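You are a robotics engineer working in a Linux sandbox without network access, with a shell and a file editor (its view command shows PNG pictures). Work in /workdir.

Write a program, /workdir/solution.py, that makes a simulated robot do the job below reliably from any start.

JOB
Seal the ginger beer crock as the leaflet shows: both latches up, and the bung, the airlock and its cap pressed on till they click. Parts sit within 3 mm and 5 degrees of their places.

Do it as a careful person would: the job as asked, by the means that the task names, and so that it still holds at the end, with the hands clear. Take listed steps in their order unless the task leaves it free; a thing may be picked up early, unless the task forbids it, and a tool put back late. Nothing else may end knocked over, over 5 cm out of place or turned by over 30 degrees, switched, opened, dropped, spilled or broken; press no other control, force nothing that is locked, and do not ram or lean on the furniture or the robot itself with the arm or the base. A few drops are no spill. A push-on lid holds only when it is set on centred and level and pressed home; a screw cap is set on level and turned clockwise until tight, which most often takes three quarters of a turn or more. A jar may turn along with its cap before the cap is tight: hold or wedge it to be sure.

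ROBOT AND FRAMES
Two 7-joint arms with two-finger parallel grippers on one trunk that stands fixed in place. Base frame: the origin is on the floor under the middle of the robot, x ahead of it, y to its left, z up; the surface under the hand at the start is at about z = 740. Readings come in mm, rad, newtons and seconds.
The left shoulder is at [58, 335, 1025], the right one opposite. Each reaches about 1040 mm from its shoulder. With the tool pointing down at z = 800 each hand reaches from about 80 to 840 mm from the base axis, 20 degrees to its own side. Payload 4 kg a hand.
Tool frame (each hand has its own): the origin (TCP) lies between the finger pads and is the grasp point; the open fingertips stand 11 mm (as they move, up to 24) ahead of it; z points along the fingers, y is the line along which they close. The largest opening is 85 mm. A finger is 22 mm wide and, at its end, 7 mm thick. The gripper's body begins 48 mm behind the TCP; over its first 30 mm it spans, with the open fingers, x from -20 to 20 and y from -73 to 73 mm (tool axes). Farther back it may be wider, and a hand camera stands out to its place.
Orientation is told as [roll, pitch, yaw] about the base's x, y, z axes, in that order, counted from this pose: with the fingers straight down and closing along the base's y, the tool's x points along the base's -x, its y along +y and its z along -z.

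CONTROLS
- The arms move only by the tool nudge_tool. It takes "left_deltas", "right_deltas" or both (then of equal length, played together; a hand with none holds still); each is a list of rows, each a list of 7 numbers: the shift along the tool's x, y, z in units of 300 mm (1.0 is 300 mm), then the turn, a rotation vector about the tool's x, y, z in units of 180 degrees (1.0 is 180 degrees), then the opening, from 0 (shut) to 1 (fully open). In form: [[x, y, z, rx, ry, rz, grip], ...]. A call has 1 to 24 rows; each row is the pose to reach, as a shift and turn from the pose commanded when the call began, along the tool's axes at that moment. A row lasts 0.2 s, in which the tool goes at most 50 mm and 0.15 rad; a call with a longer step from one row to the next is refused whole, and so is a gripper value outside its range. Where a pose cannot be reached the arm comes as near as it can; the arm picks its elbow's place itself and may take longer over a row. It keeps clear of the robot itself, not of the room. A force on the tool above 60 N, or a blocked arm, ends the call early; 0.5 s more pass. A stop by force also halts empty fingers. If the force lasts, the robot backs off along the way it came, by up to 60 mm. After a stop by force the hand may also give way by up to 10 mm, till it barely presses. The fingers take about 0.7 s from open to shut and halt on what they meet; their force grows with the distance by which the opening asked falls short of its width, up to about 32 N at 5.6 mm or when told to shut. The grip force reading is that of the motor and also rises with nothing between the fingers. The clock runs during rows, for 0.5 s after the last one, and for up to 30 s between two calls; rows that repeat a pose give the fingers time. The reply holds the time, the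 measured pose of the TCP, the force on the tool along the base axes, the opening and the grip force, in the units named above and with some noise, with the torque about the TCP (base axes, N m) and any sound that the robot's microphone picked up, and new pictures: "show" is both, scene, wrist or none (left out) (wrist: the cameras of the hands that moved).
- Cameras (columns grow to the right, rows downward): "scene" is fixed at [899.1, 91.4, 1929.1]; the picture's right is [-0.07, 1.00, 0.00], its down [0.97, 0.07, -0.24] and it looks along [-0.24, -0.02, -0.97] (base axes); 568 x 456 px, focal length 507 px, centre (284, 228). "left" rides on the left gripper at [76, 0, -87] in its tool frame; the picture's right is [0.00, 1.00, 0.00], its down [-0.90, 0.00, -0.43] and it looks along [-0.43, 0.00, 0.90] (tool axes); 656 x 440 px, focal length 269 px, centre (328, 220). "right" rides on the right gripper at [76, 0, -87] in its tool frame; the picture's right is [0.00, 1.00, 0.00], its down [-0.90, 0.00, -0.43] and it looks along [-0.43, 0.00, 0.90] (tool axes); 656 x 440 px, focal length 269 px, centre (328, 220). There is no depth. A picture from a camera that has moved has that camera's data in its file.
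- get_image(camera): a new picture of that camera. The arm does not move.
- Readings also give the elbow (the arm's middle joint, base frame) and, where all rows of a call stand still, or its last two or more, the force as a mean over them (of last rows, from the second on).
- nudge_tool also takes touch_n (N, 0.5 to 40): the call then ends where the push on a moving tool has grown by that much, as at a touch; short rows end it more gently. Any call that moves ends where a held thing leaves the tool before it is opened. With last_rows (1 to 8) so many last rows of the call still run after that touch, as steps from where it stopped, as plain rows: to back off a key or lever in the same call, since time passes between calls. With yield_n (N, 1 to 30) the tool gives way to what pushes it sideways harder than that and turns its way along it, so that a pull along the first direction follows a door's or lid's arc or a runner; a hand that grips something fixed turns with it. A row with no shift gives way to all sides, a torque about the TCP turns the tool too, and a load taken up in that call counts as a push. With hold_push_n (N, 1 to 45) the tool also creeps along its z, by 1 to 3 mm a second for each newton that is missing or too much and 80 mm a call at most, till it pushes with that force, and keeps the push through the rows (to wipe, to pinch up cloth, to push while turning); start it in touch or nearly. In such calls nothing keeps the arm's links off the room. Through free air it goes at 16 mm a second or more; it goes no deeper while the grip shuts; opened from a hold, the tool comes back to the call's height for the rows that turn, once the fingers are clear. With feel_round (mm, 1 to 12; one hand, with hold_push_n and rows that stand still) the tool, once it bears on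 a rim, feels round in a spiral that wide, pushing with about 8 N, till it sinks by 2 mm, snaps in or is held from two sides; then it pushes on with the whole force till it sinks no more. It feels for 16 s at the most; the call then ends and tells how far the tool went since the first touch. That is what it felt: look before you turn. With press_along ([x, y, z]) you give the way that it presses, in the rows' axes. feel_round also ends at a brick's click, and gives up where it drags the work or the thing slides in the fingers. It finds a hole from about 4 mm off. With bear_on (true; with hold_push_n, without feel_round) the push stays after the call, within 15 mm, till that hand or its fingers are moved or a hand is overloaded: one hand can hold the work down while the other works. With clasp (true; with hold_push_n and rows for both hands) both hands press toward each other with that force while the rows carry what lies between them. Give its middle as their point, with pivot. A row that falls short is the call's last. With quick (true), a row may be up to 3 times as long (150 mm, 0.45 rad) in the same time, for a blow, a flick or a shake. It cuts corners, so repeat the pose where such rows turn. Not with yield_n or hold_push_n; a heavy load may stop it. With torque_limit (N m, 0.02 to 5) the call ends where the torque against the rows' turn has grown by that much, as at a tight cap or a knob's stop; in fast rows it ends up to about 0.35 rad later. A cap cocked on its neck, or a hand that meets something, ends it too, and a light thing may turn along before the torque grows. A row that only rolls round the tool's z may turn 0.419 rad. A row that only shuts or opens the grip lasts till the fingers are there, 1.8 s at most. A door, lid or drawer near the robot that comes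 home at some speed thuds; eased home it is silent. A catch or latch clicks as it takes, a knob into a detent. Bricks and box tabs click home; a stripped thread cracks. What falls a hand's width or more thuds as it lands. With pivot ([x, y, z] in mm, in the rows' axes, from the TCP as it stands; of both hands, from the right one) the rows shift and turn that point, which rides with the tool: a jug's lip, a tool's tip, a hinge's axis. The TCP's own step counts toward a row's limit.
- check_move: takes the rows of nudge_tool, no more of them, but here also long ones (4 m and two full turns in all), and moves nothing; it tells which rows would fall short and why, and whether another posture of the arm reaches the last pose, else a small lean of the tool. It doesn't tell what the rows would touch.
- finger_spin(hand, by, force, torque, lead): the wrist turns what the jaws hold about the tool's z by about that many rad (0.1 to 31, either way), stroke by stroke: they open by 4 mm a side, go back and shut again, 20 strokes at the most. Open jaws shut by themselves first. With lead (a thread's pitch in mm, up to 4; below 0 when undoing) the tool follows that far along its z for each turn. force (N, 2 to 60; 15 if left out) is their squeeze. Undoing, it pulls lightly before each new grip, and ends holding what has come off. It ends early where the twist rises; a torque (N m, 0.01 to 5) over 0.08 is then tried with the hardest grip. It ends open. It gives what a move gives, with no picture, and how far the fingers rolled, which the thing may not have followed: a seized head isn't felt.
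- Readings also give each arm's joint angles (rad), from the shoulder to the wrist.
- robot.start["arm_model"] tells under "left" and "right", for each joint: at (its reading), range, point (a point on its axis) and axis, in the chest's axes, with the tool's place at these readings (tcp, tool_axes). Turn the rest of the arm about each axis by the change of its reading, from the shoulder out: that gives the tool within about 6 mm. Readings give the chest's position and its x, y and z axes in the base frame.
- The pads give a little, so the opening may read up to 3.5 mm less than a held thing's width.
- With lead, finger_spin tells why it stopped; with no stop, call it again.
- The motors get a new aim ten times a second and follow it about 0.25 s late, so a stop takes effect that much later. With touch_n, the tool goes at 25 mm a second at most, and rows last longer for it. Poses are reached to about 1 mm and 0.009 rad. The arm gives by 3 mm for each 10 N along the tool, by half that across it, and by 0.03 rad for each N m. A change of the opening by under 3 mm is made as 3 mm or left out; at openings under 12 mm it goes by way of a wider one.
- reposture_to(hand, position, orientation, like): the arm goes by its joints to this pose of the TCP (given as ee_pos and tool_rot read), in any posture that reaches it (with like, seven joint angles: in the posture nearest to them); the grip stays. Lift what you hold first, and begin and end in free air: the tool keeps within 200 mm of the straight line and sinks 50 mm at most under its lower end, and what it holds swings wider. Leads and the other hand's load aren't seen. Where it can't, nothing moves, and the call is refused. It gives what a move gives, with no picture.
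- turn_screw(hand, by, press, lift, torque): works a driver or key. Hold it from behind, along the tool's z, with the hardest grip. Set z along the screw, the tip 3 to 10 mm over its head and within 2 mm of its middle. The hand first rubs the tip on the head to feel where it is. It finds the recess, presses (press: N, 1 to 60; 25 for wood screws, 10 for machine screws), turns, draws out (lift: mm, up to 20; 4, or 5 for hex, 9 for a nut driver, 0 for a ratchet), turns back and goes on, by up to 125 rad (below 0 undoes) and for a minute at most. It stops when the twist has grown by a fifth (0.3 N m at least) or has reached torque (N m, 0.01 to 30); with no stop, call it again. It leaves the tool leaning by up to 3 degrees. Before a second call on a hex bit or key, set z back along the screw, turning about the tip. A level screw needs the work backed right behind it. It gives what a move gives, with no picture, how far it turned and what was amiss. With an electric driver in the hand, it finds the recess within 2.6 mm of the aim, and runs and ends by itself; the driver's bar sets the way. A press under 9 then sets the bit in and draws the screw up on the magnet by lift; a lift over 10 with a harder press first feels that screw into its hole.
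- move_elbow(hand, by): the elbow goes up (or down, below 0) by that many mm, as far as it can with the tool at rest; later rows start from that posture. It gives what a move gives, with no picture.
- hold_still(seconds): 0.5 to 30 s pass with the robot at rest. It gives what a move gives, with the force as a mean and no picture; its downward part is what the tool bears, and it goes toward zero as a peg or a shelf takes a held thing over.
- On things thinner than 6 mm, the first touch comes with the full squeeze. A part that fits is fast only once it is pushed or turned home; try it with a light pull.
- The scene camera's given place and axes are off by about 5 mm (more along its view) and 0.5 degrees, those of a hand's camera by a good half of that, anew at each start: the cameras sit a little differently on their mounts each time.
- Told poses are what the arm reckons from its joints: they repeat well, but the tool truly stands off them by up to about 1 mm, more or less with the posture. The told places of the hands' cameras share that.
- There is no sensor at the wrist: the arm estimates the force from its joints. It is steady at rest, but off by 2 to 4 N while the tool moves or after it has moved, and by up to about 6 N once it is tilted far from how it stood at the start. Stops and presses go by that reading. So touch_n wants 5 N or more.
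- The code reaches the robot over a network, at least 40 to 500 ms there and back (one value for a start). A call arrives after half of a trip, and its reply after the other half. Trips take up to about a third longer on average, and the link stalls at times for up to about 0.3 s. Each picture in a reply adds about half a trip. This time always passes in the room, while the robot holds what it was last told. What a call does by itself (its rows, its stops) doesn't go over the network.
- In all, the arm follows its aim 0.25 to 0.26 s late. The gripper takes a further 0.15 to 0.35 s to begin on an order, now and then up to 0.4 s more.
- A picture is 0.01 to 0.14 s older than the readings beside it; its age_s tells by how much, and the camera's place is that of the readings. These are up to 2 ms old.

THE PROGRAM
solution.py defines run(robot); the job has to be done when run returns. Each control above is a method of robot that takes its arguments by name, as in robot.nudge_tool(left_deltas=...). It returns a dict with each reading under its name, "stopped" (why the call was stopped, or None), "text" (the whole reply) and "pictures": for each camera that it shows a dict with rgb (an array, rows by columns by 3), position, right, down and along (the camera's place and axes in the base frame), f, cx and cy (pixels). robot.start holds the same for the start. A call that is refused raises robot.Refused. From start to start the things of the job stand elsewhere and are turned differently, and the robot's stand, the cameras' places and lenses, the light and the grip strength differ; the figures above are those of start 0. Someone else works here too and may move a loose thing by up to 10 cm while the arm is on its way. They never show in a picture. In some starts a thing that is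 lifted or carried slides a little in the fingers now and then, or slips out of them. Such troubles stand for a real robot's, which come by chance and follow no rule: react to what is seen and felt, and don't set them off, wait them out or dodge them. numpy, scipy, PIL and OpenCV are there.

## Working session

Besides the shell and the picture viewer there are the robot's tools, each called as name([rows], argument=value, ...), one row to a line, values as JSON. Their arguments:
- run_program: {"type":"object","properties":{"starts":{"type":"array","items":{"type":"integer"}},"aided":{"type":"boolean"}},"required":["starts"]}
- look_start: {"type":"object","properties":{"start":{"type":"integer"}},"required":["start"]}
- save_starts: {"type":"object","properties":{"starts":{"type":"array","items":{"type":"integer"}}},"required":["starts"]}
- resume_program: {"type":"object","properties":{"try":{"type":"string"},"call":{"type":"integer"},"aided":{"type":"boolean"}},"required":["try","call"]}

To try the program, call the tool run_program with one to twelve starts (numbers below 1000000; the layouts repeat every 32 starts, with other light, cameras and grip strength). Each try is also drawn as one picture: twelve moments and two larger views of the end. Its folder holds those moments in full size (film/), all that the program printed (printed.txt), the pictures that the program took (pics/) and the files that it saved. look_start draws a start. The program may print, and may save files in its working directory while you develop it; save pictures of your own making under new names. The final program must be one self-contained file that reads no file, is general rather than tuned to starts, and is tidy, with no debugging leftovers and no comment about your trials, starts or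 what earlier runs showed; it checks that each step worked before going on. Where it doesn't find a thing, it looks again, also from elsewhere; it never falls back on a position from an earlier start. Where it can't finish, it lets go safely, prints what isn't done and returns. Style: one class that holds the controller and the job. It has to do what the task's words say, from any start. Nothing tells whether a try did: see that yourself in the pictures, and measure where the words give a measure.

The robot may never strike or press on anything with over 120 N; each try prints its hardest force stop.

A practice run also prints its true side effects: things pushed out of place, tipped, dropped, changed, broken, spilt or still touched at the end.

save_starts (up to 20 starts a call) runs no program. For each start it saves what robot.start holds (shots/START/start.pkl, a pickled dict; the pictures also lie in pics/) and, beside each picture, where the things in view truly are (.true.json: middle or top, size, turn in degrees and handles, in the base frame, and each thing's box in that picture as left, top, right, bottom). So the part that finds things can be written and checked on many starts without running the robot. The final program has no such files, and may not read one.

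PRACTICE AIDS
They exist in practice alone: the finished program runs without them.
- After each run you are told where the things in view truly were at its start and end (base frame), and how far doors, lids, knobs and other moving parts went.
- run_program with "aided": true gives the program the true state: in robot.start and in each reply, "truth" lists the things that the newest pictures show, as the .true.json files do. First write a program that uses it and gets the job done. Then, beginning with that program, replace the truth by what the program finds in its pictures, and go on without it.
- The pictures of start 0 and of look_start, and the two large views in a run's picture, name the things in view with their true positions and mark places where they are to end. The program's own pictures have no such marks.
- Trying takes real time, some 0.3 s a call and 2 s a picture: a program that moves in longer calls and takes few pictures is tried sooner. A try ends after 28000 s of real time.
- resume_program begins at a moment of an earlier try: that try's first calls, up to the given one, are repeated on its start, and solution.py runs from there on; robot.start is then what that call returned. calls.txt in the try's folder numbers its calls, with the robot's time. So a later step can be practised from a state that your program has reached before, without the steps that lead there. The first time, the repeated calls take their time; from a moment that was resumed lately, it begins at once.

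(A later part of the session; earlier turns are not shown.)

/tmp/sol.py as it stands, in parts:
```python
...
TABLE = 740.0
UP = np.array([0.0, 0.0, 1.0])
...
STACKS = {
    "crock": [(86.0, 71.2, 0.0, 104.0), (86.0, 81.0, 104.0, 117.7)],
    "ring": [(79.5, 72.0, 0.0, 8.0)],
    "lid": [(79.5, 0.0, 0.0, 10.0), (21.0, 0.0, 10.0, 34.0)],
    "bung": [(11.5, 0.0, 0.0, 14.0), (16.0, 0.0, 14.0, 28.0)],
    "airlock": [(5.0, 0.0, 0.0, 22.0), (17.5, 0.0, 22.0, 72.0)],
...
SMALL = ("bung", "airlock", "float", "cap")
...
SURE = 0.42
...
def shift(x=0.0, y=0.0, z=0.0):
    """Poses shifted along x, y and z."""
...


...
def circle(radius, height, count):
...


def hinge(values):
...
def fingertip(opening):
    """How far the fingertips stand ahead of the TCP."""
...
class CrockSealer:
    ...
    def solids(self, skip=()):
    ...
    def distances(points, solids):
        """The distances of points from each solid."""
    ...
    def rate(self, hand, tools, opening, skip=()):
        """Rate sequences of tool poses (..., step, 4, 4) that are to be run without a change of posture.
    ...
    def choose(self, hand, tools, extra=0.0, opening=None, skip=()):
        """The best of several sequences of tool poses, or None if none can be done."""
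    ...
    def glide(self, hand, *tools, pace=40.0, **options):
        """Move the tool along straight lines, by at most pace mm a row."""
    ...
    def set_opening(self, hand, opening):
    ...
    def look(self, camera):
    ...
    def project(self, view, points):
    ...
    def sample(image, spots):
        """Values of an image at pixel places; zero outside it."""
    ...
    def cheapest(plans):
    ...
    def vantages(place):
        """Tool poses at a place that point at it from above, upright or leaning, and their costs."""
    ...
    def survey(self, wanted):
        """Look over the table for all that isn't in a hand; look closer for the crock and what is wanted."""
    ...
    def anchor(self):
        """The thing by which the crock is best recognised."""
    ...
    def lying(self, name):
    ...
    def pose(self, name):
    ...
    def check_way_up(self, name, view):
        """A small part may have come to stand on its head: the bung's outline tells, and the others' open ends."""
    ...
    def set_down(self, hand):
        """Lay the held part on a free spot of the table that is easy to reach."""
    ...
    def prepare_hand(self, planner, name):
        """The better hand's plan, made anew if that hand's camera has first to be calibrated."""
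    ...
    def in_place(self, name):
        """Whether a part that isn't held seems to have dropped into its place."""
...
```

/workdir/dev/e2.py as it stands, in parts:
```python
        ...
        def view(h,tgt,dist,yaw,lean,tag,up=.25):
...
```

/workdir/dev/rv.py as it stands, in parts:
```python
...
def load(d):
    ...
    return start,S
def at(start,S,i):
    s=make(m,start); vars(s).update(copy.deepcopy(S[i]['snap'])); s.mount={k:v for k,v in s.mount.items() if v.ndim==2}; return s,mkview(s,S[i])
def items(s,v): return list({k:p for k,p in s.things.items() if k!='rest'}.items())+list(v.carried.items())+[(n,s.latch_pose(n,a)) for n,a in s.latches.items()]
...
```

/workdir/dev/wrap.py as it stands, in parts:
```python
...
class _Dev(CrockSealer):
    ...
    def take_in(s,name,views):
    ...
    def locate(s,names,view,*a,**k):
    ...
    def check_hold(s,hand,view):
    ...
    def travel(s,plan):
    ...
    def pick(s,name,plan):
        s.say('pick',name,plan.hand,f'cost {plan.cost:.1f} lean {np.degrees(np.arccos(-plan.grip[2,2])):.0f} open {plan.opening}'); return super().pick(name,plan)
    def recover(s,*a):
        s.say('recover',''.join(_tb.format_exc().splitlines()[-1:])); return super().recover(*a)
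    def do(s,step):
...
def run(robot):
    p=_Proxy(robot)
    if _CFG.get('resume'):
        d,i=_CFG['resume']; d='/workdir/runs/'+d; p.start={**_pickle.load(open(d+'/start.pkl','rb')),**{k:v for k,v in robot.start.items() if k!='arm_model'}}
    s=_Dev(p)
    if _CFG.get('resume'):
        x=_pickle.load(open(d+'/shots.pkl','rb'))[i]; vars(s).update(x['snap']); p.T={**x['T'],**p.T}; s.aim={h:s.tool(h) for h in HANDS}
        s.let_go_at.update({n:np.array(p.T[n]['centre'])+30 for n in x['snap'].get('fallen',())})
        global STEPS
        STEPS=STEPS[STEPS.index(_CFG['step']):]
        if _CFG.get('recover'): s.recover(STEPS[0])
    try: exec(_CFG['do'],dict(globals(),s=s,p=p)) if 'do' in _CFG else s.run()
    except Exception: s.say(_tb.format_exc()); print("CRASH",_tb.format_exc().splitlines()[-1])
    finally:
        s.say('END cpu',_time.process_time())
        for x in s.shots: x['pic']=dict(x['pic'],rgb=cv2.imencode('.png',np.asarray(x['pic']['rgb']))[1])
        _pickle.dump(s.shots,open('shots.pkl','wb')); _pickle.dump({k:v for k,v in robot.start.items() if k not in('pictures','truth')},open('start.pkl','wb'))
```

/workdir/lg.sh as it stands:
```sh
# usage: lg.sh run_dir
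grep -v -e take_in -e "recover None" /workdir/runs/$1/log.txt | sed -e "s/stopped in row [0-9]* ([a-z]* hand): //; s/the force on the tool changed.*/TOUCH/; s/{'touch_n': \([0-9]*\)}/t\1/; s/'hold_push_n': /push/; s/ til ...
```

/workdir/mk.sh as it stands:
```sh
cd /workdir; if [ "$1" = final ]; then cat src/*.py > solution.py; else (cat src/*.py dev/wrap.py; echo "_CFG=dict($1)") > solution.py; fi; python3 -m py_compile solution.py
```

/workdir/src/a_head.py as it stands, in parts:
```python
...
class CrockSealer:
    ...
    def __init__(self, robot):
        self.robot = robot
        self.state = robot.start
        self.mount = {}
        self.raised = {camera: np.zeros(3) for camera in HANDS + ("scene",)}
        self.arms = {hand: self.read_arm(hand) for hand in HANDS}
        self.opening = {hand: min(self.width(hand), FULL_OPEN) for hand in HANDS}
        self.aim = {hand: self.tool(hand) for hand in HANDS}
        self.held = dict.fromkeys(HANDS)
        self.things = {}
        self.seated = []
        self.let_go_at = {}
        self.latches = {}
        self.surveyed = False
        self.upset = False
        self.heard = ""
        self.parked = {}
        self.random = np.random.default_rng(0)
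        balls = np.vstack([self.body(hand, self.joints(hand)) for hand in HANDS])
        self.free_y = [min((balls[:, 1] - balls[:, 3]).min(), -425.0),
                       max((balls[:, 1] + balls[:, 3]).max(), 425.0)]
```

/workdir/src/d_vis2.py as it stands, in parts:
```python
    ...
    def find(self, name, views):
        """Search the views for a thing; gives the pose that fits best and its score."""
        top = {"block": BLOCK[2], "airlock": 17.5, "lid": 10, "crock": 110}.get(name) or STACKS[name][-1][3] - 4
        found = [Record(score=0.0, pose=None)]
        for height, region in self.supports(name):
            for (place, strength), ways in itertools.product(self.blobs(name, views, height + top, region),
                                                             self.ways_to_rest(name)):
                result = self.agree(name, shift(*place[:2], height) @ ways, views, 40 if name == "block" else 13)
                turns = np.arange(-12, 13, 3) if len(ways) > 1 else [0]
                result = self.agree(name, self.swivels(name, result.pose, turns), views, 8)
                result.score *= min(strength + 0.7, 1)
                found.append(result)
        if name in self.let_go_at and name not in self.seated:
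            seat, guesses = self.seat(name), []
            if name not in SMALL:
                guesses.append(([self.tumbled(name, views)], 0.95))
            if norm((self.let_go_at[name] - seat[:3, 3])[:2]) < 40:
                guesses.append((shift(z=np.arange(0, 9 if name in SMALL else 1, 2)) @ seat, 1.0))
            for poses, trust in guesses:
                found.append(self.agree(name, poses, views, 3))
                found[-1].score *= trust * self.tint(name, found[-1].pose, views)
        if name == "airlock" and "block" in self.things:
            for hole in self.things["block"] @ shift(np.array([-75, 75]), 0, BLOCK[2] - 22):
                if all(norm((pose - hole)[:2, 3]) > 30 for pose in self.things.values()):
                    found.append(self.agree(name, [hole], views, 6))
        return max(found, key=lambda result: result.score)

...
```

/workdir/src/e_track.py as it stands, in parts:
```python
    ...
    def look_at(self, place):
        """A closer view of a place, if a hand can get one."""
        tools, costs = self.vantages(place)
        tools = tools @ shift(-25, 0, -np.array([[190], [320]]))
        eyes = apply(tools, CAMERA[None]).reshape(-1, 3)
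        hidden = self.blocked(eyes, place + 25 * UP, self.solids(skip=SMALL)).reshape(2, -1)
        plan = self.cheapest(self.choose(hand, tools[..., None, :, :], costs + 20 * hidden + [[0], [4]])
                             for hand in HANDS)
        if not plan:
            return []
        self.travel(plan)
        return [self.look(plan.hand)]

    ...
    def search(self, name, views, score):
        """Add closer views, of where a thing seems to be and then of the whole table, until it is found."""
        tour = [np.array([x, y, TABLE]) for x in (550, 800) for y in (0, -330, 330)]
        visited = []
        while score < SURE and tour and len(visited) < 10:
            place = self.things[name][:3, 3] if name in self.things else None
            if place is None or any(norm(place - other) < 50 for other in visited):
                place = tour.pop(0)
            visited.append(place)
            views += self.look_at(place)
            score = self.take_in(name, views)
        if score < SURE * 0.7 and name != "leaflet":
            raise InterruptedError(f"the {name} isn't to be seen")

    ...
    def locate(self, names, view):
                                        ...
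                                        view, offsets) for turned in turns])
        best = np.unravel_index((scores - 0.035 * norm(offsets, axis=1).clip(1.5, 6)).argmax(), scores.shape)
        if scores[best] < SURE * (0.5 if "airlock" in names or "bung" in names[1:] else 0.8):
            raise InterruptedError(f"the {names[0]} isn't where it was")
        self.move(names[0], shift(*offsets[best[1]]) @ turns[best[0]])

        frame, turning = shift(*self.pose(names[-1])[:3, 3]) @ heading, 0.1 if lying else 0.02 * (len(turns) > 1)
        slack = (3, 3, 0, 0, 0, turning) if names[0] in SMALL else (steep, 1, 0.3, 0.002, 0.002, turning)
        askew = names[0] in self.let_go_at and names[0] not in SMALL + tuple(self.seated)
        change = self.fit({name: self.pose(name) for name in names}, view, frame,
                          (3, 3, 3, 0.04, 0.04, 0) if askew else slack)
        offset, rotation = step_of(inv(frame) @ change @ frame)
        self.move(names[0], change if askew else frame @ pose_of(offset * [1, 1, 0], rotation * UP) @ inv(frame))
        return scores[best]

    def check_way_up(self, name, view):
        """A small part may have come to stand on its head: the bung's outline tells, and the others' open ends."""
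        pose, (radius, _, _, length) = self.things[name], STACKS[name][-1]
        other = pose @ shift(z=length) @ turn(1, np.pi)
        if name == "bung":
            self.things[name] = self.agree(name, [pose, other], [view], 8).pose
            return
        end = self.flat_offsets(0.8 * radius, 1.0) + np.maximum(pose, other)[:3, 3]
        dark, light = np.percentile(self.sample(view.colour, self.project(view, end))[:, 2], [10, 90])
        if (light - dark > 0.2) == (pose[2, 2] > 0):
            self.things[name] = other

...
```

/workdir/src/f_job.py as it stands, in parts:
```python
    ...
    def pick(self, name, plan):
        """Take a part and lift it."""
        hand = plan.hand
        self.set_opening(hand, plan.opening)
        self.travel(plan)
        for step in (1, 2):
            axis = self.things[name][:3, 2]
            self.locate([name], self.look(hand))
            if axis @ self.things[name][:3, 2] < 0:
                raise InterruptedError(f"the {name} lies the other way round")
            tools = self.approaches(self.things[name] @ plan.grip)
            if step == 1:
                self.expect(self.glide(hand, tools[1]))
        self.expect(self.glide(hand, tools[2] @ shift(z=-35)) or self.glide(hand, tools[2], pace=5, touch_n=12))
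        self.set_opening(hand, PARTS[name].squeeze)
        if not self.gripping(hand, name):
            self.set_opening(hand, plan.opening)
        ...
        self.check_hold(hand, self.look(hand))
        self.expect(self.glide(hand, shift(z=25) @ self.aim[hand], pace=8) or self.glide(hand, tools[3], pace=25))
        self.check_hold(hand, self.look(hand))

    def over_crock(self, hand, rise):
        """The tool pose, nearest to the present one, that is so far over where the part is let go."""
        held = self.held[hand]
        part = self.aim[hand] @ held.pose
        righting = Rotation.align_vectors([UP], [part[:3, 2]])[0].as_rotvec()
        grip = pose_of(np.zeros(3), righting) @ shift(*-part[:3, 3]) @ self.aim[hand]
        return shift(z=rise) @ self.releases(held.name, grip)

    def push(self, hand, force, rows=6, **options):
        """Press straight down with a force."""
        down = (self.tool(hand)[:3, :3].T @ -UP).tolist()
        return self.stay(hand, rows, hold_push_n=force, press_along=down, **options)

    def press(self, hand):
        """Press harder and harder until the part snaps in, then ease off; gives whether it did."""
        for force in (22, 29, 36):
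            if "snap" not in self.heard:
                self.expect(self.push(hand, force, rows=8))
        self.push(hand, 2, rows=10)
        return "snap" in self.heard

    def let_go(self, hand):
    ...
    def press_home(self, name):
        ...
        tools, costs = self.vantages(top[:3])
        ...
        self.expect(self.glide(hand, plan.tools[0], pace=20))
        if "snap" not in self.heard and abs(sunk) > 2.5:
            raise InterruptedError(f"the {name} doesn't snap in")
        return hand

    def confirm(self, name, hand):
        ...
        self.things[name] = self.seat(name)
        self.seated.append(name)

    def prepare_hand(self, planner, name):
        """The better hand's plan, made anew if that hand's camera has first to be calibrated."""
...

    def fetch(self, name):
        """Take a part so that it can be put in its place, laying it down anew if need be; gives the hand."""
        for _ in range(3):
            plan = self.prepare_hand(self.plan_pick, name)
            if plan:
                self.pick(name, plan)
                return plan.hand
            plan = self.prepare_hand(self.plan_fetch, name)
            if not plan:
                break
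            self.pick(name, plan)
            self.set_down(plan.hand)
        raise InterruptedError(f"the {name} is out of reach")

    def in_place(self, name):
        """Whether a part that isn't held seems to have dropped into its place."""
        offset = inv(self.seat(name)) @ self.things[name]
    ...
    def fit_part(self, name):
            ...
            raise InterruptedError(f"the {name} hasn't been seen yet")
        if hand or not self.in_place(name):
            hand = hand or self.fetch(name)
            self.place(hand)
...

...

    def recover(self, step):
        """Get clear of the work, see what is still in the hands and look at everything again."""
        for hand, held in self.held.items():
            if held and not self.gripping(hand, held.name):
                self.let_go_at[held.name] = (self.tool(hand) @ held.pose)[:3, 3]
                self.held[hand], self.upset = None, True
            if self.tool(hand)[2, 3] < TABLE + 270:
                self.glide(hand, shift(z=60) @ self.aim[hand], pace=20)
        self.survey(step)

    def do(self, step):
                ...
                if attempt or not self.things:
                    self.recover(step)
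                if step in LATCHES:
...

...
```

```bash
cd /workdir && cat > /tmp/e1.py <<'EOF'
from dev.ed import *
rep('''        dark, light = np.percentile(self.sample(view.colour, self.project(view, end))[:, 2], [10, 90])
        if (light - dark > 0.2) == (pose[2, 2] > 0):''','''        dark, light = np.percentile(self.sample(view.smooth, self.project(view, end))[:, 0], [12, 70])
        if (light > 1.33 * dark) == (pose[2, 2] > 0):''')
rep('''        """Take a part and lift it."""
''','''        """Take a part and lift it; gives False if it turns out to lie the other way round."""
''')
rep('''            axis = self.things[name][:3, 2]
            self.locate([name], self.look(hand))
            if axis @ self.things[name][:3, 2] < 0:
                raise InterruptedError(f"the {name} lies the other way round")
''','''            axis, view = self.things[name][:3, 2], self.look(hand)
            self.locate([name], view)
            if step == 1 and self.upset and name in SMALL and name != "airlock" and not self.lying(name):
                self.check_way_up(name, view)
            if axis @ self.things[name][:3, 2] < 0:
                return False
''')
rep('''or self.glide(hand, tools[3], pace=25))
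        self.check_hold(hand, self.look(hand))
''','''or self.glide(hand, tools[3], pace=25))
        self.check_hold(hand, self.look(hand))
        return True

    def shove(self, name):
        """Push a small part that no grip reaches out to where there is more room."""
        pose, (radius, _, low, high) = self.things[name], STACKS[name][-1]
        middle, ways = (pose @ [0, 0, (low + high) / 2, 1])[:3], circle(1.0, 0.0, 16)
        tip = middle + (9 - (radius if self.lying(name) else (high - low) / 2)) * UP
        behind = radius + 18 + np.abs(ways @ pose[:3, 2]) * hinge(high / 2 - radius)
        tools, costs = self.vantages(tip)
        first, midway, last = (shift(*(ways * far).T)[:, None] @ tools @ shift(z=-fingertip(0))
                               for far in (-behind[:, None], 0, 40))
        room = np.min(self.distances(middle + 70 * ways, self.solids(skip=(name,))), 0).clip(0, 80)
        costs = costs + (norm(middle + 70 * ways - [550, 0, TABLE], axis=1) / 25 - room / 6)[:, None]
        tools = np.stack([shift(z=120) @ first, first, midway, last], -3)
        plan = self.cheapest(self.choose(hand, tools, costs + self.rate(hand, tools[..., 1:2, :, :], 0)[0], 0, (name,))
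                             for hand in HANDS if hand in self.mount)
        if plan:
            self.set_opening(plan.hand, 0)
            self.travel(plan)
            self.let_go_at[name], self.upset = self.things.pop(name)[:3, 3], True
            self.glide(plan.hand, plan.tools[1], plan.tools[3], pace=4, touch_n=10)
''')
fn('fetch','''
    def fetch(self, name):
        """Take a part so that it can be put in its place, laying it down anew if need be; gives the hand."""
        for _ in range(7):
            direct = self.prepare_hand(self.plan_pick, name)
            plan = direct or self.prepare_hand(self.plan_fetch, name)
            if not plan:
                break
            if self.pick(name, plan):
                if direct:
                    return plan.hand
                self.set_down(plan.hand)
        if name in SMALL:
            self.shove(name)
        raise InterruptedError(f"the {name} is out of reach")
''')
rep('''        self.seated.append(name)
''','''        self.seated.append(name)
        self.let_go_at.pop(name, None)
''')
rep('''        if name in self.let_go_at and name not in self.seated:
''','''        if name in self.let_go_at:
''')
rep('''names[0] in self.let_go_at and names[0] not in SMALL + tuple(self.seated)''','''names[0] in self.let_go_at and names[0] not in SMALL''')
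rep('''        while score < SURE and tour and len(visited) < 10:''','''        while (score < SURE or name in self.let_go_at and not visited) and tour and len(visited) < 10:''')
rep('''        plan = self.cheapest(self.choose(hand, tools[..., None, :, :], costs + 20 * hidden + [[0], [4]])
                             for hand in HANDS)
''','''        costs = costs + 20 * hidden + [[0], [4]] + self.random.uniform(0, 2, hidden.shape)
        plan = self.cheapest(self.choose(hand, tools[..., None, :, :], costs) for hand in HANDS)
''')
rep('''    def recover(self, step):
        """Get clear of the work, see what is still in the hands and look at everything again."""''','''    def recover(self, step, thorough):
        """Get clear of the work, see what is still in the hands and look at everything again.

        With a part in the hand, a look at the crock from where it is may be enough.
        """''')
rep('''        self.survey(step)
''','''        for hand, held in self.held.items():
            if held and not thorough and self.take_in(self.anchor(), [self.look(hand), self.look("scene")]) > SURE:
                return
        self.survey(step)
''')
rep('''self.recover(step)''','''self.recover(step, thorough=attempt % 2 == 0)''')
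rep('''        if "snap" not in self.heard and abs(sunk) > 2.5:
''','''        if "snap" not in self.heard and abs(sunk) > 2.5:
            self.jammed = name
''')
rep('''        if hand or not self.in_place(name):
''','''        if hand or name == self.jammed or not self.in_place(name):
            self.jammed = None
''')
rep('''        self.upset = False
''','''        self.upset = False
        self.jammed = None
''')
EOF
PYTHONPATH=. python3 /tmp/e1.py; sed -i "s/    def recover(s,\*a):/    def recover(s,*a,**k):/; s/return super().recover(\*a)/return super().recover(*a,**k)/; s/s.recover(STEPS\[0\])/s.recover(STEPS[0],True)/; s/^        global STEPS/        [s.let_go_at.pop(n,None) for n in s.seated]\n        global STEPS/" dev/wrap.py; sed -i 's/^def at(start,S,i):/def at(start,S,i):\n    [S[i]["snap"].get("let_go_at",{}).pop(n,None) for n in S[i]["snap"]["seated"]]/' dev/rv.py
python3 - <<'EOF'
import pickle
for d in ('024_start11',):
    S=pickle.load(open('/workdir/runs/'+d+'/shots.pkl','rb')); print([(i,x['n']) for i,x in enumerate(S)][-6:])
for d,n in (('022_start31',294),('022_start28',181),('022_start53',197),('022_start30',207),('022_start29',0)):
    S=pickle.load(open('/workdir/runs/'+d+'/shots.pkl','rb')); print(d,[(i,x['n'],x['cam']) for i,x in enumerate(S) if x['n']>=n][:2])
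EOF
tail -3 runs/024_start11/calls.txt | cut -c1-100; sh lg.sh 022_start29 | head -40
```

```text
[(45, 155), (46, 157), (47, 159), (48, 163), (49, 166), (50, 168)]
022_start31 [(97, 294, 'scene'), (98, 296, 'left')]
022_start28 [(59, 181, 'scene'), (60, 185, 'left')]
022_start53 [(66, 197, 'scene'), (67, 201, 'left')]
022_start30 [(68, 207, 'scene'), (69, 211, 'left')]
022_start29 [(0, 0, 'scene'), (1, 0, 'right')]
278 521.5 s get_image
279 524.4 s reposture_to
280 524.7 s get_image
[0 t0] ===== ring cpu 0
[22 t49] #6 locate crock 0.87 608.5 -95.0 740.0 err -0.5 -1.0 -0.1
[22 t49] #7 locate crock 0.89 607.9 -95.2 740.0 err -1.1 -1.2 -0.1
[22 t49] #8 locate crock 0.84 606.9 -93.9 740.0 err -2.1 0.1 -0.1
[22 t49] #9 locate crock 0.80 607.1 -93.3 740.0 err -1.9 0.7 -0.1
[22 t49] #10 locate crock 0.80 607.5 -94.3 740.0 err -1.5 -0.3 -0.1
[22 t49] #11 locate crock 0.91 608.5 -94.6 740.0 err -0.5 -0.6 -0.1
[22 t49] calibrate right 0.4 0.1 2.3 -0.18 -0.76 0.12 dz 0.5 err -1.0 0.4 -0.1
[22 t49] pick ring right cost 10.2 lean 0 open 30
[25 t60] #12 locate ring 0.91 709.1 -538.6 752.0 err -0.9 0.4 0.0
[27 t62] #13 locate ring 0.92 708.7 -538.2 752.0 err -1.3 0.8 0.0
[29 t66]    r t12 [635.3, -518.7, 775.8] F [0, -1, 2] w 30.0  
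[31 t67] #14 hold ring 0.83 d 3.1 1.2 -0.1 w 7.6 err -0.9 0.3 0.1 tilt 0.1/0 true 3.3 -75.4 21.4
[34 t71] #15 hold ring 0.94 d -0.8 0.5 0.1 w 7.6 err -1.5 0.8 0.3 tilt 0.1/0 true 2.8 -75.7 21.7
[35 t73] DROP ring 0.46 703 -317 885
[38 t76]    lands [709.0, -321.0, 773.0] 0
[49 t98] pick ring right cost 8.0 lean 0 open 30
[52 t112] #21 locate ring 0.88 707.2 -320.6 767.7 err -1.9 0.3 -1.3 tilt 0.7/0
[54 t114] #22 locate ring 0.91 707.4 -321.1 767.8 err -1.6 -0.1 -1.2 tilt 0.4/0
[56 t118]    r t12 [707.5, -245.6, 792.6] F [0, 1, 2] w 30.0  
[58 t119] #23 hold ring 0.87 d -4.4 -0.4 -0.7 w 6.8 err -2.0 -0.5 -0.5 tilt 0.2/0 true -2.9 74.8 19.9
[61 t123] #24 hold ring 0.91 d 0.5 -0.1 -0.2 w 6.8 err -1.8 -1.1 -0.6 tilt 0.2/0 true -2.6 74.1 19.6
[63 t125] #25 hold ring 0.93 d -0.5 -0.5 0.1 w 6.8 err -1.0 -1.1 -0.5 tilt 3.5/3 true -3.6 73.8 19.8
[63 t125] #25 locate crock 0.00 608.3 -93.7 740.0 err -33.7 -52.7 -0.1
[65 t130]    repos r  [430.5, -225.8, 1109.5] F [1, 2, 2] w 0.0 ['heard: thud, thud'] stopped (right hand): the held thing left the tool; the commande
[75 t145] pick ring right cost 9.3 lean 0 open 30
[78 t161] #30 locate ring 0.00 266.8 -33.6 780.9 err 32.4 -27.4 40.8 tilt 6.3/0
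[113 t241] pick ring right cost 9.3 lean 0 open 30
[116 t256] #44 locate ring 0.00 267.4 -34.4 780.7 err 32.9 -28.2 40.7 tilt 7.5/0
[142 t320] END cpu 90.99892457
```

```bash
cd /workdir && sh mk.sh "resume=('024_start11',50),step='bung',recover=True" && echo ok
```

```text
ok
```

resume_program(try="runs/024_start11", call=280, aided=true)

```text
start 11: the program ran to its end; ended at 2757 s after 1234 calls; force stops 0; side effects: none; picture: runs/025_start11/film.png
truly, at the start (base frame, mm): stoneware crock middle [672.0, -64.0, 799.0], turned -80.0 degrees; sealing ring middle [751.0, -508.0, 756.0], turned -100.0 degrees; crock lid middle [624.0, 179.0, 757.0], turned -119.0 degrees; airlock float middle [824.0, -312.0, 787.0], turned -75.0 degrees; rubber bung middle [776.0, -325.0, 783.0], turned -75.0 degrees; airlock middle [648.0, -242.0, 757.0], turned -33.0 degrees; airlock cap middle [868.0, -301.0, 776.0], turned -75.0 degrees; left crock latch middle [651.0, 58.0, 821.0], turned to 100.0 degrees (shut 0.0, open 100.0); right crock latch middle [694.0, -187.0, 821.0], turned to 100.0 degrees (shut 0.0, open 100.0)
truly, at the end (base frame, mm): stoneware crock middle [674.0, -67.0, 799.0], turned -80.0 degrees; sealing ring middle [673.0, -66.0, 848.0], turned -70.0 degrees; crock lid middle [674.0, -68.0, 869.0], turned -134.0 degrees; airlock float middle [672.0, -68.0, 925.0], turned -25.0 degrees; rubber bung middle [674.0, -68.0, 886.0], turned 163.0 degrees; airlock middle [673.0, -68.0, 914.0], turned 136.0 degrees; airlock cap middle [673.0, -68.0, 946.0], turned -105.0 degrees; right crock latch middle [689.0, -154.0, 859.0], turned to -0.0 degrees (shut 0.0, open 100.0)
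truly, parts that move: left crock latch turns from 0 (shut) to 100 (open) degrees: 100 at the start, -0 to 100 on the way, -0 at the end; right crock latch turns from 0 (shut) to 100 (open) degrees: 100 at the start, -0 to 100 on the way, -0 at the end
bung: the bung is out of reach
bung: the bung is out of reach
bung: the bung isn't where it was
bung: the bung is out of reach
bung: the bung isn't where it was
float: the float is out of reach
cap: the cap is out of reach
The crock is sealed.
```

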